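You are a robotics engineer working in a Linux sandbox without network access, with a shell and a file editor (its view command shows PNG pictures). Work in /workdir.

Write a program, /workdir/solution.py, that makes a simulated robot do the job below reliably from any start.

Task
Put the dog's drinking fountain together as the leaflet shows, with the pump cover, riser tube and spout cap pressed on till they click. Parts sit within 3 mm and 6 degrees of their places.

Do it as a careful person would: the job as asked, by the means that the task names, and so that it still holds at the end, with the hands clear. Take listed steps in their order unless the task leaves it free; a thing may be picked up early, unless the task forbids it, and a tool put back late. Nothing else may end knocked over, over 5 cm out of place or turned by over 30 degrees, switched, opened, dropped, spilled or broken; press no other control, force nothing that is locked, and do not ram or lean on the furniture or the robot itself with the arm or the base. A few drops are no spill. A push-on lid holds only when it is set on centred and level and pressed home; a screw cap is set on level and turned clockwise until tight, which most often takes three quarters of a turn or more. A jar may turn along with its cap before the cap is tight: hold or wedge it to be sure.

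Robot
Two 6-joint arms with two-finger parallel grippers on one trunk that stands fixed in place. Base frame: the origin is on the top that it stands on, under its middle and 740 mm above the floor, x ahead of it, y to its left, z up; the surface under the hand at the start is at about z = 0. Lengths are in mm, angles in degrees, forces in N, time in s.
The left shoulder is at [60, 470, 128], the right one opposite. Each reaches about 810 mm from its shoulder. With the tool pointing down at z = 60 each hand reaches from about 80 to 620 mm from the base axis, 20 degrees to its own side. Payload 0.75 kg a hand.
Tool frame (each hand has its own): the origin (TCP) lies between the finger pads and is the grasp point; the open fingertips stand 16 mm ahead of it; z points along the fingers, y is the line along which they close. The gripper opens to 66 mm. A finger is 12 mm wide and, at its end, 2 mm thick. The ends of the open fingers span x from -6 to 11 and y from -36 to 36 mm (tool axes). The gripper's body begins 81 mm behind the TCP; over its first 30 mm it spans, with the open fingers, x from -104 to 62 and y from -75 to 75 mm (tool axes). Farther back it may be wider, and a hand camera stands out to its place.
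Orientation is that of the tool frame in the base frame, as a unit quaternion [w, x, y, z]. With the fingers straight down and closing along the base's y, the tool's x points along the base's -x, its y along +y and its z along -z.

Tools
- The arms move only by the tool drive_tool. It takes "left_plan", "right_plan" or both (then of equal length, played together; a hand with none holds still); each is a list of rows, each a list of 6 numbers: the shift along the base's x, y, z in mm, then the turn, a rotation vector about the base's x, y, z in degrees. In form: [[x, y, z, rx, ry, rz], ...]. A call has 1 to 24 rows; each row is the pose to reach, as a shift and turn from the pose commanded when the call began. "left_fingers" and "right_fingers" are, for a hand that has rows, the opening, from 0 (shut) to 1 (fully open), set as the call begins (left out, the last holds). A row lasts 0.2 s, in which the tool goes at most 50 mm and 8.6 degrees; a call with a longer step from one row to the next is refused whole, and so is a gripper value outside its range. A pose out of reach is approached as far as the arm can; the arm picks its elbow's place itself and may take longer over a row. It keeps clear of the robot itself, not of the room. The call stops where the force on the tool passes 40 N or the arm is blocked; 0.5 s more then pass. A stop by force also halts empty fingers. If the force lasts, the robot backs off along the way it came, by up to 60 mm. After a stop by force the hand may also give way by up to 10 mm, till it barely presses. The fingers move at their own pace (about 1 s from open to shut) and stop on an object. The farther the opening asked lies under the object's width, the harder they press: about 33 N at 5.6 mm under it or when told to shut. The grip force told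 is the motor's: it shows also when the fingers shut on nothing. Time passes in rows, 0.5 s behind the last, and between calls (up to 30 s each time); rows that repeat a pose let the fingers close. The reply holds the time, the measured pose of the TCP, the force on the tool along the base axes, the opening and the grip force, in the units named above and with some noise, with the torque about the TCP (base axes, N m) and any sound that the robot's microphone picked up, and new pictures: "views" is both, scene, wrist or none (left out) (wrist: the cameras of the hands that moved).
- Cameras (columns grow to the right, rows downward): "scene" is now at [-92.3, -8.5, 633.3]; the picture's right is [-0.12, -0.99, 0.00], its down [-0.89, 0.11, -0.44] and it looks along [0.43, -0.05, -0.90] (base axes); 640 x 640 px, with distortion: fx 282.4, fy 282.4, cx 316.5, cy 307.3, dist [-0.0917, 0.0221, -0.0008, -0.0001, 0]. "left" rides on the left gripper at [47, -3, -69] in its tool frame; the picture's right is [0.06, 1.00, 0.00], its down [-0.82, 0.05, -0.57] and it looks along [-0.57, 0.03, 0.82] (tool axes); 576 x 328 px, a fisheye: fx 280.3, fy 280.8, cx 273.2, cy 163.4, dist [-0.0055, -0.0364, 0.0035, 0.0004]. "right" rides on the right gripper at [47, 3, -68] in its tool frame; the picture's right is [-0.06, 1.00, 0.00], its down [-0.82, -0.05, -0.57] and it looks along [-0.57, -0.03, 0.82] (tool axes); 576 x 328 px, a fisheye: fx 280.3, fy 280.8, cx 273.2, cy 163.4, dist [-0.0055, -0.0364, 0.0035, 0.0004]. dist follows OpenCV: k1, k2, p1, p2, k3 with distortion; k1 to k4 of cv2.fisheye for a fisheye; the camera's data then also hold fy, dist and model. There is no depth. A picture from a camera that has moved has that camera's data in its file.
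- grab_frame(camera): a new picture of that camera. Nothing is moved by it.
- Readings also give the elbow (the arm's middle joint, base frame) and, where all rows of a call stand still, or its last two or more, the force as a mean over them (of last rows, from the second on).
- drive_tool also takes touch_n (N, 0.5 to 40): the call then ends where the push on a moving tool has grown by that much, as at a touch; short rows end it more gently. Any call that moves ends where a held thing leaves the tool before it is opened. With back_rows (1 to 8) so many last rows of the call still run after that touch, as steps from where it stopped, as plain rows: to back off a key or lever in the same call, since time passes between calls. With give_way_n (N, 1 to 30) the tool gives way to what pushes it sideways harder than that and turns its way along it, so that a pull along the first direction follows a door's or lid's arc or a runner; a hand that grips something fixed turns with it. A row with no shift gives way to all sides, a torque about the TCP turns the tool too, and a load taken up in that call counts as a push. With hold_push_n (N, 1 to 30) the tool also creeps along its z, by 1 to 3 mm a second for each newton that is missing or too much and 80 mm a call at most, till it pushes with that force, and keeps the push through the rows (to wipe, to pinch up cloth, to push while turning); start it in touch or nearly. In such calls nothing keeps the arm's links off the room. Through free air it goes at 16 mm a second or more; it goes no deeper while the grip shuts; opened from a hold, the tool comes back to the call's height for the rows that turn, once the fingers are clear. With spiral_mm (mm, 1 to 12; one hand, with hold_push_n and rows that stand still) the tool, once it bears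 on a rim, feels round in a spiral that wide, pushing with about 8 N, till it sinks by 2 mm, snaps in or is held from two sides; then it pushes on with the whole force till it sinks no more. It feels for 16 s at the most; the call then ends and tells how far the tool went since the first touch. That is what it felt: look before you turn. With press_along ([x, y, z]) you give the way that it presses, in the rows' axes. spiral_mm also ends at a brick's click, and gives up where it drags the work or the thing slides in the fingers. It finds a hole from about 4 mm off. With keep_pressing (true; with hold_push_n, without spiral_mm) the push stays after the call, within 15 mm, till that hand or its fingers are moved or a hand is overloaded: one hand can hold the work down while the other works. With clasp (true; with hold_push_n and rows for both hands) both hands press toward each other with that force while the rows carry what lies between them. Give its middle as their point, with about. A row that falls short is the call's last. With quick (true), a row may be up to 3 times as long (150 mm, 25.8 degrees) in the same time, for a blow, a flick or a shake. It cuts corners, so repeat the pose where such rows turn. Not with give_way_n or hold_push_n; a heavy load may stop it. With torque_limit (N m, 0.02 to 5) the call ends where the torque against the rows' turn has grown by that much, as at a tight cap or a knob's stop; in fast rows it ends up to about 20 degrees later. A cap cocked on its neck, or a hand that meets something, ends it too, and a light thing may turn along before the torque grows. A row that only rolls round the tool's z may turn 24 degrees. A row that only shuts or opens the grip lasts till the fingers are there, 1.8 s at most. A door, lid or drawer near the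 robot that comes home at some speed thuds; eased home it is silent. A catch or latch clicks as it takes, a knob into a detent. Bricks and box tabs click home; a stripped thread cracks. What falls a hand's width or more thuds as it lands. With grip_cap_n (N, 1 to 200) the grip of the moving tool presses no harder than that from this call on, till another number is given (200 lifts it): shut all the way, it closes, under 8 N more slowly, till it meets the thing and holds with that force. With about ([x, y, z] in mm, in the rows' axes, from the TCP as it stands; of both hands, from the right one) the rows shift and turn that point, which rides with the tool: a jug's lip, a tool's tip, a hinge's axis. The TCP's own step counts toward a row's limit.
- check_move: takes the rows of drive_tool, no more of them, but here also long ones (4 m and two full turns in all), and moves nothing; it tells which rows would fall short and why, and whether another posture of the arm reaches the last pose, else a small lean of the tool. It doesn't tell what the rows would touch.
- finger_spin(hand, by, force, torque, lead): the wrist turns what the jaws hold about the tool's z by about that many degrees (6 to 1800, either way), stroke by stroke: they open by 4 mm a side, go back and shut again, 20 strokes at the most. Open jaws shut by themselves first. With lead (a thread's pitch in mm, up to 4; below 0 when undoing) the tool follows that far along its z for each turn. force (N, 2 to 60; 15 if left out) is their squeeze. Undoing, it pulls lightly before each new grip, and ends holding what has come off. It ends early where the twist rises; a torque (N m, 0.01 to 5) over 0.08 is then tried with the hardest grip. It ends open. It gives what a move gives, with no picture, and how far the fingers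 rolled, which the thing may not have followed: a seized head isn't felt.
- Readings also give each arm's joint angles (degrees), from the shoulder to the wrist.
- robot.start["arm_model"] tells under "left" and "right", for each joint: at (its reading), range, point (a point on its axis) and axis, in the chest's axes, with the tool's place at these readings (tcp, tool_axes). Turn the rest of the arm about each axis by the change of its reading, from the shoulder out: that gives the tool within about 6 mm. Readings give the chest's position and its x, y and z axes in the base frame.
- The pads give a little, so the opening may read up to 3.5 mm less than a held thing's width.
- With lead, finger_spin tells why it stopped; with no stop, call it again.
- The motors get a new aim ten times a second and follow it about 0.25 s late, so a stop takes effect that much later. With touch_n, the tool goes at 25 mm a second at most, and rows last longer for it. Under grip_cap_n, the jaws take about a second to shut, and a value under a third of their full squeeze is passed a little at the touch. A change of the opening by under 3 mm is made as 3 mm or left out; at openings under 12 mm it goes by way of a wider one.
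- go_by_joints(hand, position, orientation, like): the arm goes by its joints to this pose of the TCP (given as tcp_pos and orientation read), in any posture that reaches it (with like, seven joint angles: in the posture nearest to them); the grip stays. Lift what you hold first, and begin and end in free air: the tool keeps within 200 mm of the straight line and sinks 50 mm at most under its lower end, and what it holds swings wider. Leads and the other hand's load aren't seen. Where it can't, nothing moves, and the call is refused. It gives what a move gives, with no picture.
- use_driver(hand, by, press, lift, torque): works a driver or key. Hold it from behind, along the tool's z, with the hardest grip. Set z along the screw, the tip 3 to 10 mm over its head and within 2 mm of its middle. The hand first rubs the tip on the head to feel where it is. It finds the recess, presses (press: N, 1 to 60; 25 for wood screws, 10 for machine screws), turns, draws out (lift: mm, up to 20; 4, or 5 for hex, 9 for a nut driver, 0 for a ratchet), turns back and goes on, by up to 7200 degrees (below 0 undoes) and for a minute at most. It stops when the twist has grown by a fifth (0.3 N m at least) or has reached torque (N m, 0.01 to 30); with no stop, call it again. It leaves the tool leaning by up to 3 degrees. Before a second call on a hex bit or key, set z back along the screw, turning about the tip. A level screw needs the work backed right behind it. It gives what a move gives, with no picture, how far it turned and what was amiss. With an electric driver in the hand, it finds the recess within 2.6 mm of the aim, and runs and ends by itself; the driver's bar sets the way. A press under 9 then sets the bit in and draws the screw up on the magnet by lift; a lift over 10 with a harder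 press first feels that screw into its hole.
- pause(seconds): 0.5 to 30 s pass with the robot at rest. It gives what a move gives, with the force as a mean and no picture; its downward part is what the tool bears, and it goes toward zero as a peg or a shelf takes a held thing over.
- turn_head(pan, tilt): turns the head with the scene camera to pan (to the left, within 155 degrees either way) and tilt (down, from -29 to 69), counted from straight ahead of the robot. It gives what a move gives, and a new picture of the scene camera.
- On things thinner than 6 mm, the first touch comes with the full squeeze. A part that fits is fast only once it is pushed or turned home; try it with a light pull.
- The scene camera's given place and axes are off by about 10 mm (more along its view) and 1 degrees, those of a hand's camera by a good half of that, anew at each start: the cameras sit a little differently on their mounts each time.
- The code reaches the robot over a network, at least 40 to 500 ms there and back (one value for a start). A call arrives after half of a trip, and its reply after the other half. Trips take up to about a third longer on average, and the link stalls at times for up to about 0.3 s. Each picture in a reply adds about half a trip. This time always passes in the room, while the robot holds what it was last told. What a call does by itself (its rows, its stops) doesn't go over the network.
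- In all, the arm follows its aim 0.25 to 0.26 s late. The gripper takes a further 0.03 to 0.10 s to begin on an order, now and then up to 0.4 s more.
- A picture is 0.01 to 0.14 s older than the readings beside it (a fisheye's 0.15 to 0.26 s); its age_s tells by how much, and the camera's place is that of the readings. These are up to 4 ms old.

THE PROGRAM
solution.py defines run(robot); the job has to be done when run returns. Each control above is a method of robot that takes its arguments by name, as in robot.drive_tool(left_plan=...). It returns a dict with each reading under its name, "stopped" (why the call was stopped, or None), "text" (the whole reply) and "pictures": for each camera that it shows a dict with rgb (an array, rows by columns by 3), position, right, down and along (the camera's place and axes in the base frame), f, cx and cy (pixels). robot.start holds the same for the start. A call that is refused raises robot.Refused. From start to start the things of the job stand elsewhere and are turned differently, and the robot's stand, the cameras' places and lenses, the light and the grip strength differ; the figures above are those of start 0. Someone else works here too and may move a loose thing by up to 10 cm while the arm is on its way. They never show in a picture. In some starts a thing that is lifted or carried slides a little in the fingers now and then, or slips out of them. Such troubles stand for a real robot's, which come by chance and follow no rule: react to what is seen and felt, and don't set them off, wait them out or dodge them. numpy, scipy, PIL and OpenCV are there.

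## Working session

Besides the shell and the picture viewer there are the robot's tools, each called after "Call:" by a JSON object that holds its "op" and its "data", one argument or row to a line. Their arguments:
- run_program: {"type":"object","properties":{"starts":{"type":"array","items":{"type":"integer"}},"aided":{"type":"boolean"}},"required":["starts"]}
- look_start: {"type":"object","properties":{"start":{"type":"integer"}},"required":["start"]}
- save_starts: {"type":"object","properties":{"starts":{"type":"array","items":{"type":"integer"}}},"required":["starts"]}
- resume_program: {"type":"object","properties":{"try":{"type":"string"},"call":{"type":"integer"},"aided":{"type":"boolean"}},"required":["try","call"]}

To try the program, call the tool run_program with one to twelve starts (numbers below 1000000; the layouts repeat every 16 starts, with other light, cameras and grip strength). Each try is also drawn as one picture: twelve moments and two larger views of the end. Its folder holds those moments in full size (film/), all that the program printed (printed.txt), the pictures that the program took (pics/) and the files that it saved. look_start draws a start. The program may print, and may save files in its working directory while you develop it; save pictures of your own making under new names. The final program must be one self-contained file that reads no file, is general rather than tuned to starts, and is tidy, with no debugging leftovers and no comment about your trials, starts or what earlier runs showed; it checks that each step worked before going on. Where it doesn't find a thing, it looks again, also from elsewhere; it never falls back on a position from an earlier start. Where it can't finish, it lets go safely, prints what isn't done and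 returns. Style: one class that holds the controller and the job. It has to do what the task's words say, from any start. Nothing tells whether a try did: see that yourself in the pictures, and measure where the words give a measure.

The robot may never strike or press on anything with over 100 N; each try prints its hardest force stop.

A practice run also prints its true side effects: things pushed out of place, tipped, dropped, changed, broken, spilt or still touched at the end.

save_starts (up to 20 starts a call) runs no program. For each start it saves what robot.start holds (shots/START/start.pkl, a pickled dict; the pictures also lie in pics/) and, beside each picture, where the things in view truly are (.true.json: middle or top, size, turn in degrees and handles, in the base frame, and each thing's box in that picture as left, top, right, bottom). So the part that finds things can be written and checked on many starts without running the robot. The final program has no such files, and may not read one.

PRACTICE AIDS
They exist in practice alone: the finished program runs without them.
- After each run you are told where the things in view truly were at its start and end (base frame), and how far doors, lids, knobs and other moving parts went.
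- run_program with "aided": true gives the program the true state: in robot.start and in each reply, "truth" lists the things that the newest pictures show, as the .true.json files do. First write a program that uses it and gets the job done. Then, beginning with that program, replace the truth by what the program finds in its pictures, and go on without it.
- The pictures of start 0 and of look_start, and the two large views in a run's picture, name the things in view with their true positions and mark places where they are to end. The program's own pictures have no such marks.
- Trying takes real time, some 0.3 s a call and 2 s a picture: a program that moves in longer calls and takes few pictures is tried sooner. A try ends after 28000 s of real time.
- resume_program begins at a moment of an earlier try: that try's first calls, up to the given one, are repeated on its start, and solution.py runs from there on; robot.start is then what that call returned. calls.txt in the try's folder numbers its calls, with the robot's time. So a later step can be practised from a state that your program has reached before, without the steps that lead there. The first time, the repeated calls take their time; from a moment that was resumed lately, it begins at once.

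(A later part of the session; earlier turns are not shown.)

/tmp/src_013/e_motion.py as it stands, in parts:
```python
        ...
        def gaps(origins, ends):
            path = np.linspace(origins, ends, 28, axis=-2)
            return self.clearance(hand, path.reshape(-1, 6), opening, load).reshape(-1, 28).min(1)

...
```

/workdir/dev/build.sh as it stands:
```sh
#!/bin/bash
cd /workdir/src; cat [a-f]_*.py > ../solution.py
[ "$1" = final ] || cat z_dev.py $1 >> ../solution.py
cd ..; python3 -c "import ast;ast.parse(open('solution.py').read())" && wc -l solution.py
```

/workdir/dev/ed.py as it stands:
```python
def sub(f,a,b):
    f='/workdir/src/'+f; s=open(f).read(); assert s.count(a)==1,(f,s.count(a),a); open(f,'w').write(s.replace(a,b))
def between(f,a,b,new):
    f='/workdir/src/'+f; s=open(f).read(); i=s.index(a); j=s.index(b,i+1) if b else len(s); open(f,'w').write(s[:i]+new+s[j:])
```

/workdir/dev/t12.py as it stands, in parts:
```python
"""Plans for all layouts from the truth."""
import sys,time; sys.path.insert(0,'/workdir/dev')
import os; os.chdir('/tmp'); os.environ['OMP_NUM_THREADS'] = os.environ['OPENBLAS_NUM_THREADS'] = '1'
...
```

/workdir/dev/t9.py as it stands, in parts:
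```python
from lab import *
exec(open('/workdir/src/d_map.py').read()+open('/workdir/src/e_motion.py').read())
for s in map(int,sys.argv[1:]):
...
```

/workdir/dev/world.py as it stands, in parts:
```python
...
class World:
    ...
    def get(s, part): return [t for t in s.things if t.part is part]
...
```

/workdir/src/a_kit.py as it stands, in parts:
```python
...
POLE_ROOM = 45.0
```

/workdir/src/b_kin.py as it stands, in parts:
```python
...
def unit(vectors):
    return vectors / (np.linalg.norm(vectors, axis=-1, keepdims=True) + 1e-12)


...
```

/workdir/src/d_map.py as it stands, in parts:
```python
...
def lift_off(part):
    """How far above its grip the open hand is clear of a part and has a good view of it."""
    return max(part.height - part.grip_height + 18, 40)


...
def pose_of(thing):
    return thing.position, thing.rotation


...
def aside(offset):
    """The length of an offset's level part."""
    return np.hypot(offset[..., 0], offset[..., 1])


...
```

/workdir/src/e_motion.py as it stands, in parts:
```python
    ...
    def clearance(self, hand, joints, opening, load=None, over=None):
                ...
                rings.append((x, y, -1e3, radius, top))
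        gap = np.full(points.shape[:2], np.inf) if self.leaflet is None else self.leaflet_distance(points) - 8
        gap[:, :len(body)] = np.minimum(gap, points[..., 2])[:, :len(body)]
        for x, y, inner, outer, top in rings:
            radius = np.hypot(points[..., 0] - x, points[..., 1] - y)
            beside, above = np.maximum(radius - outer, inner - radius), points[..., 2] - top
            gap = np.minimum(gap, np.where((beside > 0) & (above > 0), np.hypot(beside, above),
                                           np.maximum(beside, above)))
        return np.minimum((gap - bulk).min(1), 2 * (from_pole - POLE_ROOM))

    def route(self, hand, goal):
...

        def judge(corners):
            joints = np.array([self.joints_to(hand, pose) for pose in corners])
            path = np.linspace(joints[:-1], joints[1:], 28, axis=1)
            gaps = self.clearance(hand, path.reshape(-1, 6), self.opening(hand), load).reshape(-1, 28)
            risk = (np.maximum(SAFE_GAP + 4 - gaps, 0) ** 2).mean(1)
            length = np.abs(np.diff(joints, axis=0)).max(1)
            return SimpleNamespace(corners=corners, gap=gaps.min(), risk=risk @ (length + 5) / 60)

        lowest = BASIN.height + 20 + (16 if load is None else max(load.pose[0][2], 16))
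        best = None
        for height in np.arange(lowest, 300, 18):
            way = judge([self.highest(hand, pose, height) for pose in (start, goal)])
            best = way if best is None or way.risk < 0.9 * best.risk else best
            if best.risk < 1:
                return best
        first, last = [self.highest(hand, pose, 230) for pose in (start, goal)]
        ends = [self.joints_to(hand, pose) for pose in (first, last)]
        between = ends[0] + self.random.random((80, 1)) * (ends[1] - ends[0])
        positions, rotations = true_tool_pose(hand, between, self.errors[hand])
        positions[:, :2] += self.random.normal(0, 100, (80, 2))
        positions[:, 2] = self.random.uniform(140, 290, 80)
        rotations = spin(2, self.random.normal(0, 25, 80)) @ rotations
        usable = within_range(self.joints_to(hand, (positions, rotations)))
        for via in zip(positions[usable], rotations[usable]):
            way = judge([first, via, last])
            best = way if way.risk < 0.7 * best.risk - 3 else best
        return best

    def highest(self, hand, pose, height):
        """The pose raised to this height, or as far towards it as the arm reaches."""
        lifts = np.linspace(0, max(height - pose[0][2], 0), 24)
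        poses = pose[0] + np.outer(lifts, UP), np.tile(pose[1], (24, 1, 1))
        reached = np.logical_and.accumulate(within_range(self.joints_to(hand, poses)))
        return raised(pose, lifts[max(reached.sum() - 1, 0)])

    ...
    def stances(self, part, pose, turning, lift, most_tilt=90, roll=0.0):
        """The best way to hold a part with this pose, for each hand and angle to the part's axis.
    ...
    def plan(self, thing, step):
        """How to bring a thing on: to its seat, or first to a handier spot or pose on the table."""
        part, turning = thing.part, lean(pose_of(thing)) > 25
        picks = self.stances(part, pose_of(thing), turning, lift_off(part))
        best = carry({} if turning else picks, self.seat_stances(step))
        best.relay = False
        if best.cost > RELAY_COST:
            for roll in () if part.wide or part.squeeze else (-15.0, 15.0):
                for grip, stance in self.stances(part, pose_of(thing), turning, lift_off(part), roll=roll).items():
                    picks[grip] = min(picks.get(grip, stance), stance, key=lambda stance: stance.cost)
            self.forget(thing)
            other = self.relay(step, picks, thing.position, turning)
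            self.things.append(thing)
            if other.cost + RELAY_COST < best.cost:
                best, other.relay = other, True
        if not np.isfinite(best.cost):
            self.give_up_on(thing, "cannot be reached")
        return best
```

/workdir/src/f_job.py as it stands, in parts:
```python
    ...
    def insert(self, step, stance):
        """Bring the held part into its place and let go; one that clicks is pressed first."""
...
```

```bash
cd /workdir/dev; cat > /tmp/e5.py <<'EOF'
import sys; sys.path.insert(0,'/workdir/dev')
from ed import *
sub('e_motion.py','''            for roll in () if part.wide or part.squeeze else (-15.0, 15.0):
                for grip, stance in self.stances(part, pose_of(thing), turning, lift_off(part), roll=roll).items():
                    picks[grip] = min(picks.get(grip, stance), stance, key=lambda stance: stance.cost)
''','''            for roll in (-15.0, 15.0) if part.grip_height > 20 and not turning else ():
                rolled = self.stances(part, pose_of(thing), False, lift_off(part), roll=roll)
                picks.update({grip: stance for grip, stance in rolled.items()
                              if grip not in picks or stance.cost < picks[grip].cost})
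''')
EOF
python3 /tmp/e5.py; ./build.sh; python3 t12.py 13; cd ..; printf '%s\n' "0 0" "0 1" "0 2" "0 3" | xargs -P2 -L1 python3 dev/play.py; grep -h -E "plan pump |route|MISHAP" /tmp/play/0_[0-3]/mylog.txt | cut -c1-200 | head -40
```

```text
1923 solution.py
13:  | pump L10 | ller L10 | over L10 | eeve L10 | tube R0 | tray L15 | lter L0 | lter R25(c14) R0 |  lid R0 |  cap L0 R0 5
0_0: calls 114 wall 31 unfitted ['fountain pump', 'pump impeller', 'foam sleeve', 'filter tray', 'carbon filter', 'carbon filter', 'steel lid', 'pump cover', 'riser tube', 'spout cap'] unused []
  
  ay. | Trouble with the pump: the right hand has no clear way. | Trouble with the pump: the right hand has no clear way. | Trouble with the pump: the right hand has no clear way. | Trouble with the pump: the right hand has no clear way. | Trouble with the pump: the right hand has no clear way. | Trouble with the pump: the right hand has no clear way. | Trouble with the pump: the right hand has no clear way. | Trouble with the pump: the right hand has no clear way. | Trouble with the pump: the right hand has no clear way. | Giving up: the pump could not be fitted. | Not fitted: pump, impeller, pump cover, foam sleeve, riser tube, filter tray, carbon filter, carbon filter, steel lid, spout cap.
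0_1: calls 515 wall 44 unfitted [] unused []
  
  The fountain is put together.
0_2: calls 513 wall 43 unfitted [] unused []
  
  The fountain is put together.
0_3: calls 508 wall 44 unfitted [] unused []
  
  The fountain is put together.
[29] plan pump right tilts 15.0 15.0 yaws 130 55 roll -15.0 cost 21.6 relay [ 232. -224.    0.] lean 0
[30] route gap -2.89 corners 2 [array([ 242.6, -473.9,  208.6]), array([ 84.6, -24.3, 140. ])]
[46] route gap -3.85 corners 2 [array([ 81.8, -23.9, 164.7]), array([ 231.7, -224.4,  164.7])]
[46] MISHAP the right hand has no clear way
[48] route gap -7.57 corners 3 [array([ 82.2, -24. , 230. ]), array([289.7, -77. , 245.3]), array([ 250., -470.,  230.])]
[48] MISHAP the right hand has no clear way
[50] route gap -4.84 corners 2 [array([ 82.1, -24.6, 198.3]), array([ 250., -470.,  220.])]
[50] MISHAP the right hand has no clear way
[52] route gap -8.0 corners 3 [array([ 82.1, -25.2, 230. ]), array([216.7, -27.6, 200.3]), array([ 250., -470.,  230.])]
[52] MISHAP the right hand has no clear way
[54] route gap -8.23 corners 3 [array([ 82. , -25.7, 230. ]), array([197.1, -18.1, 187. ]), array([ 250., -470.,  230.])]
[54] MISHAP the right hand has no clear way
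[56] route gap -8.57 corners 3 [array([ 81.9, -26.3, 230. ]), array([342.1, -83.3, 183.5]), array([ 250., -470.,  230.])]
[56] MISHAP the right hand has no clear way
[58] route gap -8.76 corners 3 [array([ 81.8, -26.7, 230. ]), array([ 348.6, -100.1,  268.6]), array([ 250., -470.,  230.])]
[58] MISHAP the right hand has no clear way
[60] route gap -9.05 corners 3 [array([ 81.7, -27.2, 230. ]), array([248.2, -95.9, 281.9]), array([ 250., -470.,  230.])]
[60] MISHAP the right hand has no clear way
[62] route gap -9.27 corners 3 [array([ 81.6, -27.6, 230. ]), array([ 321.8, -122.5,  170.4]), array([ 250., -470.,  230.])]
[62] MISHAP the right hand has no clear way
[64] route gap -9.33 corners 3 [array([ 81.6, -28. , 230. ]), array([365.9, -96.9, 229.8]), array([ 250., -470.,  230.])]
[64] MISHAP the right hand has no clear way
[66] route gap -9.59 corners 3 [array([ 81.5, -28.4, 230. ]), array([288.8, -99.4, 183.7]), array([ 250., -470.,  230.])]
[66] MISHAP the right hand has no clear way
[68] route gap -9.78 corners 3 [array([ 81.4, -28.7, 230. ]), array([253.7, -46.9, 162.5]), array([ 250., -470.,  230.])]
[68] MISHAP the right hand has no clear way
[70] route gap -9.77 corners 3 [array([ 81.4, -29. , 230. ]), array([234.9, -19.3, 167.9]), array([ 250., -470.,  230.])]
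[70] MISHAP the right hand has no clear way
[72] route gap -10.06 corners 3 [array([ 81.3, -29.4, 230. ]), array([321.4, -74. , 173.8]), array([ 250., -470.,  230.])]
[72] MISHAP the right hand has no clear way
[73] route gap -10.06 corners 3 [array([ 81.3, -29.4, 230. ]), array([233.1,   5.4, 151.6]), array([ 231.7, -224.4,  230. ])]
[110] route gap 0.07 corners 2 [array([ 79.3, -29.3, 140. ]), array([ 250., -470.,  220.])]
[29] plan pump right tilts -30.0 -30.0 yaws 325 95 roll -15.0 cost 24.58 relay [  40. -256.    0.] lean 0
[30] route gap 9.97 corners 3 [array([ 253.4, -483.6,  230. ]), array([ 141.6, -106.3,  289.1]), array([ 88. , -27.8, 230. ])]
[48] route gap -2.72 corners 3 [array([ 88.1, -27.2, 230. ]), array([184.5, -47.4, 250.6]), array([  39.3, -247.5,  230. ])]
[65] plan pump right tilts 0.0 0.0 yaws 95 65 roll 0.0 cost 0.0 
[159] plan pump cover right tilts -10.0 -10.0 yaws 345 65 roll 0.0 cost 2.85 
[354] route gap 19.66 corners 3 [array([271.3, -47.2, 230. ]), array([  15.3, -268.5,  143.8]), array([  47.8, -128.1,  230. ])]
[371] route gap 18.65 corners 3 [array([  48. , -130.3,  230. ]), array([ 380.9, -158.9,  147.8]), array([314.1,  16.1, 167.5])]
[29] plan pump right tilts 10.0 10.0 yaws 130 95 roll -15.0 cost 12.52 relay [  40. -256.    0.] lean 0
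```

```bash
cd /workdir/dev; cat > /tmp/e6.py <<'EOF'
import sys; sys.path.insert(0,'/workdir/dev')
from ed import *
sub('e_motion.py','2 * (from_pole - POLE_ROOM))','np.maximum(2 * (from_pole - POLE_ROOM), -2))')
sub('e_motion.py','''        def judge(corners):
            joints''','''        def stand_off(pose):
            """Next to the head's pole, the hand has to come and go straight."""
            return [(pose[0] + 60 * unit(pose[0] * [1, 1, 0]), pose[1])] if aside(pose[0]) < 125 else []

        def judge(first, last, *via):
            corners = [first, *stand_off(first), *via, *stand_off(last), last]
            joints''')
sub('e_motion.py','''            return SimpleNamespace(corners=corners, gap=gaps.min(), risk=risk @ (length + 5) / 60)
''','''            return SimpleNamespace(corners=corners, gap=gaps.min() - min(gaps[0, 0], 0),
                                   risk=risk @ (length + 5) / 60)
''')
sub('e_motion.py','judge([self.highest(hand, pose, height) for pose in (start, goal)])','judge(*[self.highest(hand, pose, height) for pose in (start, goal)])')
sub('e_motion.py','judge([first, via, last])','judge(first, last, via)')
EOF
python3 /tmp/e6.py; ./build.sh; cd ..; printf '%s\n' "0 0" "0 1" "0 4" "0 5" "0 6" "0 7" | xargs -P2 -L1 python3 dev/play.py;  for i in 0 1 4 5 6 7; do head -5 /tmp/play/0_$i/mylog.txt | grep -E "plan|route|MISH" | cut -c1-220; done
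```

```text
1929 solution.py
0_1: calls 510 wall 44 unfitted [] unused []
  
  The fountain is put together.
0_0: calls 523 wall 45 unfitted [] unused []
  
  The fountain is put together.
0_5: calls 480 wall 44 unfitted [] unused []
  
  The fountain is put together.
0_4: calls 529 wall 46 unfitted [] unused []
  
  The fountain is put together.
0_6: calls 509 wall 46 unfitted [] unused []
  
  The fountain is put together.
0_7: calls 506 wall 44 unfitted [] unused []
  
  The fountain is put together.
[29] plan pump right tilts 15.0 15.0 yaws 130 55 roll -15.0 cost 21.6 relay [ 232. -224.    0.] lean 0
[30] route gap -2.0 corners 3 [array([ 242.6, -473.9,  208.6]), array([142.3, -40.8, 158. ]), array([ 84.6, -24.3, 158. ])]
[29] plan pump right tilts -30.0 -30.0 yaws 325 95 roll -15.0 cost 24.58 relay [  40. -256.    0.] lean 0
[30] route gap 11.21 corners 3 [array([ 253.4, -483.6,  216.6]), array([145.2, -45.9, 140. ]), array([ 88. , -27.8, 140. ])]
[29] plan pump right tilts 10.0 10.0 yaws 200 95 roll 15.0 cost 18.33 relay [  40. -256.    0.] lean 0
[30] route gap 1.13 corners 3 [array([ 245.3, -470.9,  230.3]), array([144.1, -39.2, 140. ]), array([ 86.2, -23.5, 140. ])]
[48] route gap 0.0 corners 3 [array([ 85. , -21.7, 166.5]), array([143.1, -36.6, 166.5]), array([  40.1, -255.9,  166.5])]
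[29] plan pump left tilts 15.0 15.0 yaws 215 295 roll 0.0 cost 24.33 
[30] route gap 3.77 corners 3 [array([248.8, 469.9, 209.7]), array([145.7, -30.4, 140. ]), array([ 87. , -18.1, 140. ])]
[47] route gap 3.0 corners 3 [array([ 86.3, -16.4, 183.5]), array([145.3, -27.6, 183.5]), array([285.9, -27.7, 183.5])]
[29] plan pump right tilts 10.0 10.0 yaws 195 55 roll 15.0 cost 13.6 relay [ 232. -224.    0.] lean 0
[30] route gap 9.04 corners 3 [array([ 252.9, -468.4,  219.9]), array([140.2, -49.6, 140. ]), array([ 83.7, -29.6, 140. ])]
[48] route gap 4.53 corners 3 [array([ 82.6, -27.6, 184.3]), array([139.5, -46.7, 184.3]), array([ 232.1, -223.8,  184.3])]
[29] plan pump right tilts 10.0 10.0 yaws 130 60 roll -15.0 cost 12.36 relay [ 200. -224.    0.] lean 0
[30] route gap 16.41 corners 3 [array([ 248.5, -470.1,  212.5]), array([145.2, -34.3, 158. ]), array([ 86.8, -20.5, 158. ])]
```

```bash
cd /workdir; ls; ls runs | tail -20; wc -l solution.py dev/src/*.py src/*.py 2>/dev/null; cat dev/build.sh
```

```text
dev
pics
runs
shots
solution.py
src
start0
008_start23
009_start24
009_start25
009_start26
009_start27
009_start28
009_start29
009_start30
009_start31
010_start8
011_start8
012_start8
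013_start0
013_start13
013_start3
013_start6
014_start32
014_start33
014_start38
014_start40
  1929 solution.py
   102 src/a_kit.py
   158 src/b_kin.py
   311 src/c_vision.py
   440 src/d_map.py
   400 src/e_motion.py
   408 src/f_job.py
   110 src/z_dev.py
  3858 total
#!/bin/bash
cd /workdir/src; cat [a-f]_*.py > ../solution.py
[ "$1" = final ] || cat z_dev.py $1 >> ../solution.py
cd ..; python3 -c "import ast;ast.parse(open('solution.py').read())" && wc -l solution.py
```

```bash
cd /workdir; cat src/a_kit.py src/b_kin.py
```

```text
"""Put the dog's drinking fountain together with two arms and their cameras.

Every part is a solid of revolution, so it is found by its colour and measured by
fitting its outline to the edges in a picture.  The same measurements calibrate the
arms, whose readings are off by millimetres and degrees.  Lengths are in mm, angles in
degrees.  A pose is a pair (position, rotation matrix); a part's origin is the middle
of its foot.
"""
from types import SimpleNamespace

import cv2
import numpy as np
from scipy.spatial.transform import Rotation

# ---------------------------------------------------------------------------- the kit


def kind(name, colour, core, grip, profile, creases, rough=0.1, squeeze=0.0, lying=(90,)):
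    """A kind of part.

    core: radius, bottom and top of the cylinder that shows its colour.
    grip: its width, the height of the fingertips on it, and its waist, to turn it over by.
    profile: its section as (radius, height) corners; creases: those that show as edges.
    rough: how far its radius may look off.  squeeze: the opening to ask for when gripping it.
    lying: the pitches at which it may lie on its side.
    """
    profile = np.array(profile, float)
    rests = [(0, 0), (180, 0)] + [(pitch, heading) for pitch in lying for heading in range(0, 360, 15)]
    return SimpleNamespace(name=name, colour=colour, core=core, profile=profile, creases=creases,
                           width=grip[0], grip_height=grip[1], waist=grip[2], rough=rough,
                           squeeze=squeeze, radius=profile[:, 0].max(), height=profile[:, 1].max(),
                           wide=profile[:, 0].max() > 50, rests=rests)


BASIN = kind("basin", "blue", (95, 25, 95), (0, 0, 0),
             [(0, 0), (98, 0), (106, 104), (100.7, 104), (99.3, 74.7), (92.2, 74.7), (83.8, 5.7),
              (24.9, 5.7), (24.9, 14.5), (21.9, 14.5), (20.8, 11), (20.8, 5.7), (0, 5.7)],
             [2, 3, 4, 5, 6, 8, 9])
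# The basin as it shows when its inside is covered.
RIM = kind("basin", "blue", BASIN.core, (0, 0, 0),
           [(0, 0), (98, 0), (106, 104), (100.7, 104), (0, 104)], [2, 3])
PUMP = kind("pump", "black", (18, 8, 36), (40, 25, 21),
            [(0, 0), (20, 0), (20, 27), (20, 29), (20, 40), (16.2, 40), (16.2, 43), (15.2, 44),
             (13.6, 44), (13.6, 40), (9, 40), (7.5, 38.5), (7.5, 20), (0, 20)],
            [1, 2, 3, 4, 6, 8, 10, 11])
IMPELLER = kind("impeller", "red", (10, 21, 29), (23, 22, 24),
                [(0, 0), (6.5, 0), (6.5, 18), (12, 18), (11.7, 30.4), (3, 32), (0, 32)],
                [1, 3, 4], rough=0.8, lying=(74, 90))
COVER = kind("pump cover", "grey", (17, 5, 16), (40, 4, 8),
             [(16.3, 0), (20, 0), (20, 16), (18, 18), (6, 18), (6, 31), (5, 32), (3.7, 32),
              (3.7, 15), (16.3, 15)],
             [0, 1, 2, 3, 4, 7], lying=(90, 135))
FOAM = kind("foam sleeve", "yellow", (27, 6, 26), (58, 10, 15),
            [(21, 0), (29, 0), (29, 30), (22, 30), (21, 28)], [0, 1, 2, 3], rough=0.6, squeeze=55.5)
RISER = kind("riser tube", "white", (7, 12, 60), (18, 36, 37),
             [(6, 0), (9.1, 0), (9.1, 72.5), (7.5, 74), (6, 74)], [0, 1, 2, 4])
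TRAY = kind("filter tray", "white", (93, 5, 11), (32, 13, 18),
            [(9.5, 0), (97, 0), (97, 11), (16, 11), (16, 24), (9.5, 24)], [1, 2, 4, 5])
FILTER = kind("carbon filter", "green", (25, 4, 14), (52, 7, 9),
              [(0, 0), (26, 0), (26, 16.2), (24.5, 18), (21.9, 18), (0, 18)], [1, 2, 4])
LID = kind("steel lid", "grey", (102, 3, 6), (41, 7.5, 12),
           [(9.4, 0), (99, 0), (99, 3), (106, 3), (106, 6.3), (94, 6.3), (89.2, 3), (82.6, 3),
            (69.7, 3), (20.6, 3.2), (20.6, 15.6), (17.6, 20.3), (9.4, 20.3)],
           [3, 4, 5, 6, 7, 8, 9, 10, 11, 12])
CAP = kind("spout cap", "orange", (17, 4, 16), (38, 4, 9),
           [(9.2, 0), (19, 0), (19, 17.5), (16, 23), (3.7, 26), (3.7, 20), (9.2, 20)], [0, 1, 2, 3, 4])


def step(part, seat, depth, guided, tilt, pad, clicks=False, stop=0.0):
    """A step of the leaflet.

    seat: the height of the part's foot in the end.  depth: how far it slides in to get there;
    guided: from how far above it can't miss any more; stop: how far above it is let go.
    tilt: how far the hand may tilt.  pad: the opening and height at which fingertips meet its top.
    """
    return SimpleNamespace(part=part, seat=seat, depth=depth, guided=guided, tilt=tilt, pad=pad,
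                           clicks=clicks, stop=stop)


STEPS = [step(PUMP, 6.7, 9.3, 8, 15, (26, 44)),
         step(IMPELLER, 28.7, 18, 13, 10, (0, 32)),
         step(COVER, 46.7, 4, 4, 10, (22, 18), clicks=True),
         step(FOAM, 16.0, 49, 42, 15, (48, 30), stop=35),
         step(RISER, 65.0, 14, 8, 10, (10, 74), clicks=True),
         step(TRAY, 75.0, 64, 25, 35, (24, 24)),
         step(FILTER, 78.0, 8, 6.5, 15, (42, 18)),
         step(FILTER, 78.0, 8, 6.5, 15, (42, 18)),
         step(LID, 100.3, 39, 15, 20, (24, 20)),
         step(CAP, 127.0, 12, 7, 10, (10, 25.5), clicks=True)]
# The tray's pockets lie this far from its axis; the holes in their floors show where.
POCKET_OFFSET, POCKET_FLOOR, BASIN_FLOOR = 55.0, 3.2, 5.7
POCKET_HOLES = np.array([(radius * np.cos(a), radius * np.sin(a), 0) for radius, count in ((8, 6), (16.8, 12))
                         for a in np.arange(count) * 2 * np.pi / count])
# The leaflet is a board that leans back from its front edge.
LEAFLET_WIDTH, LEAFLET_DEPTH, LEAFLET_HEIGHT, LEAFLET_LEAN = 420.0, 193.0, 265.0, 33.0
# The robot's own head pole and arm bases as columns: x, y, radius, top.
COLUMNS = np.array([(0, 0, 52, 55), (0, 0, 38, 120), (0, 0, 30, 700),
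                    (60, 470, 105, 25), (60, 470, 75, 170), (-40, 470, 70, 80),
                    (60, -470, 105, 25), (60, -470, 75, 170), (-40, -470, 70, 80)])
# The robot stops where, by its readings, a hand would come this near to the pole's axis.
POLE_ROOM = 45.0

# ------------------------------------------------------------------- poses and the arms

HANDS = ("left", "right")
SHOULDER = {"left": np.array([60.0, 470.0, 128.0]), "right": np.array([60.0, -470.0, 128.0])}
UPPER_ARM, FOREARM, HAND, ELBOW_KINK = 305.9, 300.0, 200.0, 11.3
JOINT_RANGE = np.array([(-160, -98, 34, -100, 12, -166), (160, 66, 170, 100, 122, 166)])
# Friction lets each joint trail its command by about PLAY; STIFFNESS is in N m a degree.
PLAY = np.array([0.15, 1.0, 0.75, 0.1, 0.3, 0.1])
STIFFNESS = np.array([0.75, 3.4, 3.3, 0.18, 0.65, 0.18])
UP, FINGERTIPS = np.array([0.0, 0.0, 1.0]), np.array([2.5, 0.0, 13.0])
# Corners of a shut finger in the tool frame: the near edge's root and tip, the tip's
# inner corners, the far edge's root; then further points of its bulk.
FINGER = np.array([(16.8, 22.1, -30), (7.2, 3.1, 16), (7.2, -0.14, 16), (-2.15, -0.14, 16),
                   (-19.1, 4.6, -30), (-36, 6, -70), (20, 36, -42), (22, 46, -58)])
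# Spread of an arm's errors: joint zeros, sag under gravity, base shift and lean, tool offset.
ARM_SPREAD = np.array([2.5] * 6 + [1.0] * 3 + [8.0] * 3 + [0.5] * 2 + [1.5] * 3 + [0.5] * 3)
HEAD_SPREAD = np.array([1e-3] * 14 + [10.0, 10.0, 20.0] + [1.2] * 3)


def turn(vector):
    """The matrix of a rotation vector."""
    return Rotation.from_rotvec(vector, degrees=True).as_matrix()


def turn_between(start, end):
    """The rotation vector that takes one orientation to another."""
    return Rotation.from_matrix(end @ start.T).as_rotvec(degrees=True)


def spin(axis, angles):
    """Rotation matrices about the x (0), y (1) or z (2) axis."""
    angles = np.radians(angles)
    i, j = (axis + 1) % 3, (axis + 2) % 3
    out = np.zeros(np.shape(angles) + (3, 3))
    out[..., axis, axis] = 1
    out[..., i, i] = out[..., j, j] = np.cos(angles)
    out[..., j, i] = np.sin(angles)
    out[..., i, j] = -np.sin(angles)
    return out


def unit(vectors):
    return vectors / (np.linalg.norm(vectors, axis=-1, keepdims=True) + 1e-12)


def compose(outer, inner):
    return outer[0] + outer[1] @ inner[0], outer[1] @ inner[1]


def relative(frame, pose):
    return frame[1].T @ (pose[0] - frame[0]), frame[1].T @ pose[1]


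def upright(position):
    return np.array(position, float), np.eye(3)


def raised(pose, height):
    return pose[0] + height * UP, pose[1]


def angle_between(first, second):
    return np.degrees(np.arccos(np.clip((unit(first) * unit(second)).sum(-1), -1, 1)))


def lean(pose):
    """The angle between a pose's z axis and the vertical."""
    return angle_between(pose[1][:, 2], UP)


def facing(yaw, tilt):
    """Fingers down, the camera looking towards yaw, the fingertips leaning that way by tilt."""
    return spin(2, yaw) @ spin(1, np.negative(tilt)) @ np.diag([-1.0, 1.0, -1.0])


def heading_of(vector):
    return np.degrees(np.arctan2(vector[1], vector[0]))


def joints_for(hand, pose):
    """The joint angles (..., 6) that give tool poses, with the arm stretched if too far."""
    position, rotation = pose
    x, y, z = np.moveaxis(position - HAND * rotation[..., 2] - SHOULDER[hand], -1, 0)
    cosine = (x * x + y * y + z * z - UPPER_ARM ** 2 - FOREARM ** 2) / (2 * UPPER_ARM * FOREARM)
    bend = np.arccos(np.clip(cosine, -1, 1))
    rise = (np.arctan2(z, np.hypot(x, y))
            + np.arctan2(FOREARM * np.sin(bend), UPPER_ARM + FOREARM * np.cos(bend)))
    waist, bend, rise = np.degrees([np.arctan2(y, x), bend, rise])
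    rest = (spin(2, waist) @ spin(1, bend - rise)).swapaxes(-1, -2) @ (rotation[..., ::-1] * [1, 1, -1])
    wrist = np.degrees([np.arctan2(rest[..., 1, 0], -rest[..., 2, 0]),
                        np.arccos(np.clip(rest[..., 0, 0], -1, 1)),
                        np.arctan2(rest[..., 0, 1], rest[..., 0, 2])])
    return np.stack([waist, 90 - rise - ELBOW_KINK, bend + ELBOW_KINK, *wrist], -1)


def within_range(joints):
    return ((joints > JOINT_RANGE[0]) & (joints < JOINT_RANGE[1])).all(-1)


def tool_pose(hand, joints):
    """The tool poses that joint angles (..., 6) give."""
    frame = spin(2, joints[..., 0]) @ spin(1, joints[..., 1] + ELBOW_KINK - 90)
    position = SHOULDER[hand] + UPPER_ARM * frame[..., 0]
    frame = frame @ spin(1, joints[..., 2] - ELBOW_KINK)
    position = position + FOREARM * frame[..., 0]
    frame = frame @ spin(0, joints[..., 3]) @ spin(1, joints[..., 4]) @ spin(0, joints[..., 5])
    return position + HAND * frame[..., 0], frame[..., ::-1] * [-1, 1, 1]


def true_tool_pose(hand, joints, errors):
    """Where the fingers truly are at these joint readings, given the arm's errors."""
    upper = joints[..., 1] + ELBOW_KINK - 90
    fore = joints[..., 1] + joints[..., 2] - 90
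    upper, fore, tool = np.cos(np.radians([upper, fore, fore + joints[..., 4]]))
    joints = joints + errors[:6]
    joints[..., 1] += errors[6] * (0.6 * upper + 0.35 * fore + 0.08 * tool)
    joints[..., 2] += errors[7] * (0.8 * fore + 0.2 * tool)
    joints[..., 4] += errors[8] * tool
    position, rotation = tool_pose(hand, joints)
    foot, stand = SHOULDER[hand] * [1, 1, 0], spin(0, errors[12]) @ spin(1, errors[13])
    pose = (position - foot) @ stand.T + foot + errors[9:12], stand @ rotation
    return compose(pose, (errors[14:17], turn(errors[17:])))


def body_points():
    """Points on the side of the gripper's body that faces the table, in the tool frame."""
    points = [(x, y, -81) for x in (-30, -14, 2, 18) for y in np.linspace(-75, 75, 9)]
    points += [(x, y, z) for x in (-30, 18) for y in (-75, 75) for z in (-98, -115)]
    section = [(-104, -130), (-104, -92), (-85, -89), (-66, -86), (-48, -83),
               (35, -70), (45, -60), (62, -60), (62, -76), (62, -93), (62, -110)]
    points += [(x, y, z) for x, z in section for y in (-26, 0, 26)]
    points += [(45 * np.cos(a), 45 * np.sin(a), z) for a in np.arange(8) * np.pi / 4
               for z in (-160, -225)]
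    return np.array(points, float)


def finger_points(opening):
    """Points along the outer edges of both fingers and on their carriages, in the tool frame."""
    edges = (FINGER[1], FINGER[0]), (FINGER[3] + [0, 3, 0], FINGER[4] + [0, 12, 0])
    points = [tip + np.outer(np.linspace(0, 1.5, 7), root - tip) for tip, root in edges]
    points = np.vstack(points + [(-22, 38, -72), (0, 40, -72)]) + [0, opening / 2, 0]
    return np.vstack([points, points * [1, -1, 1]])


def resting(part, place, pitch, heading):
    """The pose of a part that rests with its waist above a place, tipped by pitch towards heading."""
    rotation = spin(2, heading) @ spin(1, pitch)
    lowest = (part.profile @ [-abs(rotation[2, 0]), rotation[2, 2]]).min()
    return place - part.waist * rotation[:, 2] * [1, 1, 0] - lowest * UP, rotation


def grip_pose(part, pose, yaw, tilt, turning=False, roll=0.0):
    """The tool poses that hold a part with this pose, by its waist if it is to be turned over."""
    rotation, slant = facing(yaw, tilt) @ spin(0, roll), np.radians(tilt)
    height = part.grip_height + 3 * np.cos(slant) + 4.7 * np.abs(np.sin(slant))
    height = np.where(turning, part.waist, height)
    return pose[0] + np.multiply.outer(height, pose[1][:, 2]) - rotation @ FINGERTIPS, rotation
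```

```bash
cd /workdir; cat src/c_vision.py
```

```text
# ----------------------------------------------------------------------------- pictures


def project(lens, points):
    """The pixels of points given in the camera's frame."""
    x, y, z = np.moveaxis(points, -1, 0)
    k = lens["dist"]
    if lens["model"] == "fisheye":
        radius = np.hypot(x, y) + 1e-9
        angle = np.minimum(np.arctan2(radius, z), 1.45)
        a2 = angle * angle
        gain = angle * (1 + a2 * (k[0] + a2 * (k[1] + a2 * (k[2] + a2 * k[3])))) / radius
        x, y = x * gain, y * gain
    else:
        z = np.maximum(z, 0.5 * np.hypot(x, y) + 1e-9)
        x, y = x / z, y / z
        r2 = x * x + y * y
        gain = 1 + r2 * (k[0] + r2 * (k[1] + r2 * k[4]))
        x, y = (x * gain + 2 * k[2] * x * y + k[3] * (r2 + 2 * x * x),
                y * gain + 2 * k[3] * x * y + k[2] * (r2 + 2 * y * y))
    return np.stack([lens["f"] * x + lens["cx"], lens["fy"] * y + lens["cy"]], -1)


def sample(image, pixels):
    """The values of an image at pixels (..., 2); zero outside it."""
    grid = pixels.reshape(-1, pixels.shape[-2], 2).astype(np.float32)
    values = cv2.remap(image, grid, None, cv2.INTER_LINEAR)
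    return values.reshape(pixels.shape[:-1] + image.shape[2:])


def tone_of(rgb):
    """A picture smoothed and with its shadows lifted, for finding edges."""
    return cv2.GaussianBlur(16 * np.sqrt(rgb.astype(np.float32) + 4), (0, 0), 0.8)


def colours_of(rgb, view):
    """A mask for each colour of the kit; greys are judged against the wood near them."""
    smooth = cv2.GaussianBlur(rgb.astype(np.float32), (0, 0), 0.9)
    warm = np.log((smooth[..., 0] + 8) / (smooth[..., 1] + 8))
    cool = np.log((smooth[..., 2] + 8) / (smooth[..., 1] + 8))
    light = smooth.max(2)
    wood = (view > 0) & (warm > 0.08) & (warm < 0.33) & (cool < -0.16) & (cool > -0.45)
    usual = np.median(light[wood if wood.sum() > 500 else view > 0])
    nearby = [cv2.blur((values * wood).astype(np.float32), (61, 61)) for values in (light, 1)]
    light = light / ((nearby[0] + 0.08 * usual) / (nearby[1] + 0.08))
    plain = (np.abs(warm + 0.04) < 0.17) & (np.abs(cool - 0.04) < 0.17) & (cool - warm > -0.17)
    masks = {"blue": (warm < -0.25) & (cool > 0.12),
             "green": (warm < -0.13) & (warm + cool < -0.3) & (cool < -0.08),
             "yellow": (cool < -0.48) & (warm > -0.08) & (warm < 0.3),
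             "red": (warm > 0.5) & (cool > -0.33),
             "orange": (warm > 0.36) & (cool < -0.48),
             "white": plain & (light > 1.25),
             "grey": plain & (light > 0.42) & (light < 2.0),
             "black": plain & (light < 0.6)}
    return {name: 255 * mask.astype(np.uint8) for name, mask in masks.items()}


def normals_at(lens, points, tangents):
    """The pixels of points on curves, and the curves' normals in the picture."""
    pixels = project(lens, points)
    along = unit(project(lens, points + 0.1 * tangents) - pixels)
    return pixels, along[:, ::-1] * [-1, 1]


def nearest_edges(tone, pixels, normals, reach, rising=False):
    """How far along its normal each pixel's most likely edge lies, and how strong it is."""
    steps = np.arange(-reach - 1, reach + 1.01, 0.5)
    line = pixels[:, None] + normals[:, None] * steps[:, None]
    side = (normals[:, ::-1] * [-1.5, 1.5])[:, None]
    values = sum(sample(tone, line + k * side) for k in (-1, 0, 1)) / 3
    change = values[:, 3:-1] - values[:, 1:-3]
    slope = np.maximum(change.sum(2), 0) / 1.7 if rising else np.linalg.norm(change, axis=2)
    steps = steps[3:-3]
    before, here, after = slope[:, :-2], slope[:, 1:-1], slope[:, 2:]
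    peak = (here >= before) & (here > after) & (here > 3)
    merit = peak * np.sqrt(here) * np.exp(-0.5 * (steps / (0.6 * reach)) ** 2)
    best = np.arange(len(pixels)), merit.argmax(1)
    bend = np.minimum(before[best] - 2 * here[best] + after[best], -1e-6)
    offset = steps[best[1]] + np.clip(0.25 * (before[best] - after[best]) / bend, -0.5, 0.5)
    return offset, here[best] * peak[best]


def finger_edges(opening):
    """Points and tangents of the outline of both fingers, in the tool frame."""
    points, tangents = [], []
    for side in (1, -1):
        corners = (FINGER + [0, opening / 2, 0]) * [1, side, 1]
        for i, shares in ((0, np.linspace(0.1, 0.97, 30)), (2, np.linspace(0.2, 0.8, 8)),
                          (3, np.linspace(0.04, 0.8, 30))):
            edge = corners[i + 1] - corners[i]
            points.append(corners[i] + shares[:, None] * edge)
            tangents.append(np.tile(side * unit(edge), (len(shares), 1)))
    return np.vstack(points), np.vstack(tangents)


def fit_mount(lens, tone, mount, opening):
    """Where a hand's camera sits on the tool, from the outline of the dark fingers."""
    points, tangents = finger_edges(opening)

    def seen_from(change):
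        position, rotation = compose(mount, (change[:3], turn(change[3:])))
        return normals_at(lens, (points - position) @ rotation, tangents @ rotation)

    across = np.stack(np.meshgrid(*[np.arange(-16.0, 16.1)] * 2, [0.0]), -1).reshape(-1, 1, 3)
    normals, grey, best = seen_from(np.zeros(6))[1], tone.max(2), (-np.inf, None)
    for depth in range(-39, 40, 3):
        shifts = across + [0, 0, depth]
        pixels = project(lens, (points - mount[0]) @ mount[1] - shifts)
        contrast = sample(grey, pixels + 4 * normals) - sample(grey, pixels - 4 * normals)
        merit = np.clip(contrast, -40, 40).mean(1)
        if merit.max() > best[0]:
            best = merit.max(), shifts[merit.argmax(), 0]
    change, spread = np.r_[best[1], 0, 0, 0], np.array([5, 5, 12, 0.5, 0.5, 0.5])
    for reach in (8, 6, 4, 3, 2, 2, 2):
        pixels, normals = seen_from(change)
        offset, strength = nearest_edges(tone, pixels, normals, reach, rising=True)
        slopes = np.stack([((seen_from(change + 0.01 * step)[0] - pixels) * normals).sum(1) * 100
                           for step in np.eye(6)], 1)
        weight = 2 * np.minimum(strength / 10, 1) / (1 + (3 * offset / reach) ** 2)
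        change = change + np.linalg.solve((slopes.T * weight) @ slopes + np.diag(spread ** -2),
                                          (slopes.T * weight) @ offset - change / spread ** 2)
    return compose(mount, (change[:3], turn(change[3:])))


def open_view(lens, shape, mount, opening):
    """A mask of the pixels that show the room: inside the lens and clear of the fingers."""
    mask = np.zeros(shape[:2], np.uint8)
    if mount is None:
        mask[4:-4, 4:-4] = 1
        return mask
    cv2.circle(mask, (shape[1] // 2, shape[0] // 2), round(0.475 * shape[1]), 1, -1)
    for side in (1, -1):
        corners = ((FINGER + [0, opening / 2, 0]) * [1, side, 1] - mount[0]) @ mount[1]
        flat = corners[:, :2] / np.maximum(corners[:, 2:], 5)
        hull = cv2.convexHull(flat.astype(np.float32))[:, 0]
        ring = np.vstack([np.linspace(a, b, 24) for a, b in zip(hull, np.roll(hull, -1, 0))])
        cv2.fillPoly(mask, [project(lens, np.c_[ring, np.ones(len(ring))]).round().astype(int)], 0)
    return cv2.erode(mask, np.ones((7, 7), np.uint8), borderValue=0)


def hidden(profile, points, eye):
    """Which points a solid of revolution hides from an eye; all in the solid's frame."""
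    rays = eye - points
    rise = np.where(np.abs(rays[:, 2:]) < 1e-3, 1e-3, rays[:, 2:])
    r0, z0 = profile.T
    dr, dz = (np.roll(profile, -1, 0) - profile).T
    t0, t1 = (z0 - points[:, 2:]) / rise, dz / rise
    x0, y0 = points[:, :1] + t0 * rays[:, :1], points[:, 1:2] + t0 * rays[:, 1:2]
    x1, y1 = t1 * rays[:, :1], t1 * rays[:, 1:2]
    a, b, c = x1 * x1 + y1 * y1 - dr * dr, x0 * x1 + y0 * y1 - r0 * dr, x0 * x0 + y0 * y0 - r0 * r0
    a = np.where(np.abs(a) < 1e-9, 1e-9, a)
    square = b * b - a * c
    share = (-b + np.sqrt(np.maximum(square, 0)) * [[[1]], [[-1]]]) / a
    t = t0 + share * t1
    clear = 0.6 / np.linalg.norm(rays, axis=1, keepdims=True)
    return ((square > 0) & (share >= 0) & (share <= 1) & (t > clear) & (t < 1)).any((0, 2))


def outline(part, eye):
    """Points and tangents of the creases and silhouettes that an eye sees, in the part's frame."""
    profile, towards = part.profile, np.arctan2(eye[1], eye[0])
    spacing = max(np.linalg.norm(eye) / 110, part.radius / 30)
    points, tangents = [], []
    for radius, height in profile[part.creases]:
        count = max(12, int(2 * np.pi * radius / spacing))
        angles = towards + np.arange(count) * 2 * np.pi / count
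        cos, sin = np.cos(angles), np.sin(angles)
        points.append(np.c_[radius * cos, radius * sin, np.full(count, height)])
        tangents.append(np.c_[-sin, cos, np.zeros(count)])
    for start, (dr, dz) in zip(profile, np.roll(profile, -1, 0) - profile):
        if dz < 3.5:
            continue
        cosine = (start[0] - dr / dz * (start[1] - eye[2])) / (np.hypot(eye[0], eye[1]) + 1e-6)
        if abs(cosine) < 0.98:
            count = max(2, int(dz / spacing))
            radius, height = (start + np.outer((np.arange(count) + 0.5) / count, (dr, dz))).T
            for angle in towards + np.arccos(cosine) * np.array([1, -1]):
                cos, sin = np.cos(angle), np.sin(angle)
                points.append(np.c_[radius * cos, radius * sin, height])
                tangents.append(np.tile(unit(np.array([dr * cos, dr * sin, dz])), (count, 1)))
    points, tangents = np.vstack(points), np.vstack(tangents)
    seen = ~hidden(profile, points, eye)
    return points[seen], tangents[seen]


def in_view(shot, points, screens):
    """Which points (camera frame) a picture shows, past the (part, pose) pairs in screens."""
    seen = sample(shot.open, project(shot.lens, points)) > 0
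    for part, (position, rotation) in screens:
        if seen.any():
            seen[seen] = ~hidden(part.profile, (points[seen] - position) @ rotation,
                                 -position @ rotation)
    return seen


def visible_outline(shot, part, pose, screens):
    """The outline that a picture shows (camera frame), and its share of the whole outline."""
    position, rotation = pose
    points, tangents = outline(part, -position @ rotation)
    points, tangents = points @ rotation.T + position, tangents @ rotation.T
    seen = in_view(shot, points, screens)
    return points[seen], tangents[seen], seen.mean()


def core_points(part, pose):
    radius, bottom, top = part.core
    ring = spin(2, np.arange(0, 360, 30))[:, :, 0] * radius
    points = np.vstack([ring * size + height * UP for size in (0.7, 1) for height in (bottom, top)])
    return points @ pose[1].T + pose[0]


def colour_share(shot, part, pose, screens):
    """How much of what a picture shows of a part's core has the part's colour."""
    points = core_points(part, pose)
    points = points[in_view(shot, points, screens)]
    if len(points) < 4:
        return 0.0
    return np.mean(sample(shot.colours[part.colour], project(shot.lens, points)) > 127)


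def outline_merit(shot, part, pose, screens, shifts, step):
    """How much contrast a part's outline meets after each of these shifts, which lie step apart."""
    points, tangents, _ = visible_outline(shot, part, pose, screens)
    if len(points) < 12:
        return np.zeros(len(shifts))
    pick = slice(None, None, len(points) // 120 + 1)
    points, normals = points[pick], normals_at(shot.lens, points[pick], tangents[pick])[1]
    pixels = project(shot.lens, (points + shifts[:, None]).astype(np.float32))
    width = max(1.0, 0.7 * step * shot.lens["f"] / np.linalg.norm(pose[0])) * normals
    tone = tone_for(shot, part)
    contrast = np.linalg.norm(sample(tone, pixels + width) - sample(tone, pixels - width), axis=2)
    return (np.sqrt(np.minimum(contrast, 60)) * sample(shot.open, pixels)).mean(1)


def search_outline(shot, part, pose, screens, reach):
    """The pose, shifted by up to reach, at which the outline meets most edges."""
    middle = pose[0] + pose[1][:, 2] * part.height / 2
    distance = np.linalg.norm(middle)
    across = unit(np.cross(middle, [0, 1, 0]))
    axes = np.array([across, np.cross(unit(middle), across), unit(middle)])
    step = max(1.3 * distance / shot.lens["f"], reach / 14)
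    steps = np.arange(-round(reach / step), round(reach / step) + 1) * step
    depth_step = step * distance / max(part.radius, part.height / 2)
    depths = np.arange(-int(reach / depth_step), int(reach / depth_step) + 1) * depth_step
    shifts = np.stack(np.meshgrid(steps, steps, depths), -1).reshape(-1, 3) @ axes
    merit = outline_merit(shot, part, pose, screens, shifts, step) + 1e-6
    merit *= 1 - 0.1 * np.minimum((shifts ** 2).sum(1) / reach ** 2, 2)
    return pose[0] + shifts[merit.argmax()], pose[1]


def fill_vanes(rgb, red):
    """A picture in which the gaps between the impeller's vanes are painted red."""
    rgb = rgb.copy()
    count, blobs = cv2.connectedComponents(cv2.dilate(red, np.ones((5, 5), np.uint8)))
    pixels, blobs = np.argwhere(red)[:, ::-1].astype(np.int32), blobs[red > 0]
    for blob in np.flatnonzero(np.bincount(blobs, minlength=count) >= 20):
        cv2.fillConvexPoly(rgb, cv2.convexHull(pixels[blobs == blob]), (190, 20, 20))
    return rgb


def tone_for(shot, part):
    return shot.filled if part is IMPELLER else shot.tone


def pose_change(start, end):
    """From one pose of a round part to another: the shift, and the lean about start's x and y."""
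    axis = np.einsum("...ij,...i->...j", start[1], end[1][..., 2])
    return np.concatenate([end[0] - start[0], np.degrees(axis[..., 1::-1] * [-1, 1])], -1)


def changed(pose, change):
    """The pose of a round part after such a change."""
    return pose[0] + change[:3], pose[1] @ turn([change[3], change[4], 0])


def fit_outline(shot, part, guess, screens, within, trust, rough):
    """Fit a part's outline to a picture's edges, within so far of a guess in the camera's frame.

    trust is the inverse covariance (5 x 5) of the guess; rough tells that its axis is in doubt.
    The result holds the fitted pose, how well the edges bear it out, and what the edges alone
    say (offset, root).
    """
    pose, tone = search_outline(shot, part, guess, screens, within), tone_for(shot, part)
    for reach in (8, 6, 5, 4, 3, 2.5, 2, 2) if rough else (5, 4, 3, 2.5, 2, 2):
        points, tangents, _ = visible_outline(shot, part, pose, screens)
        if len(points) < 12:
            return None
        pixels, normals = normals_at(shot.lens, points, tangents)
        offset, strength = nearest_edges(tone, pixels, normals, reach)
        moves = [np.broadcast_to(axis, points.shape) for axis in np.eye(3)]
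        moves += [np.radians(np.cross(pose[1][:, i], points - pose[0])) for i in (0, 1)]
        slopes = ((project(shot.lens, points + 0.01 * np.array(moves)) - pixels) * normals).sum(2).T * 100
        change, pull = np.zeros(5), trust @ pose_change(pose, guess)
        for scale in (reach / 2, reach / 3, reach / 4):
            miss = offset - slopes @ change
            weight = 2 * np.minimum(strength / 12, 1) ** 2 / (1 + (miss / scale) ** 2)
            normal, push = (slopes.T * weight) @ slopes, (slopes.T * weight) @ offset
            change = np.linalg.solve(normal + trust, push + pull)
        pose = changed(pose, change)
    distance = np.linalg.norm(pose[0])
    pixel, ray = distance / shot.lens["f"], unit(pose[0])
    bias = np.diag([(0.3 * pixel) ** 2 + (part.rough / 3) ** 2] * 3
                   + [0.15 ** 2 + (15 * (pixel + 2 * part.rough) / part.radius) ** 2] * 2)
    bias[:3, :3] += np.outer(ray, ray) * (distance * (part.rough + 0.3 * pixel) / part.radius) ** 2
    normal = normal + 1e-4 * np.eye(5)
    root = np.linalg.inv(np.linalg.cholesky(np.linalg.inv(normal) + bias))
    support = np.mean((np.abs(offset - slopes @ change) < 1) & (strength > 4))
    return SimpleNamespace(pose=pose, support=support, colour=colour_share(shot, part, pose, screens),
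                           length=len(points), root=root, offset=np.linalg.solve(normal, push) - change)
```

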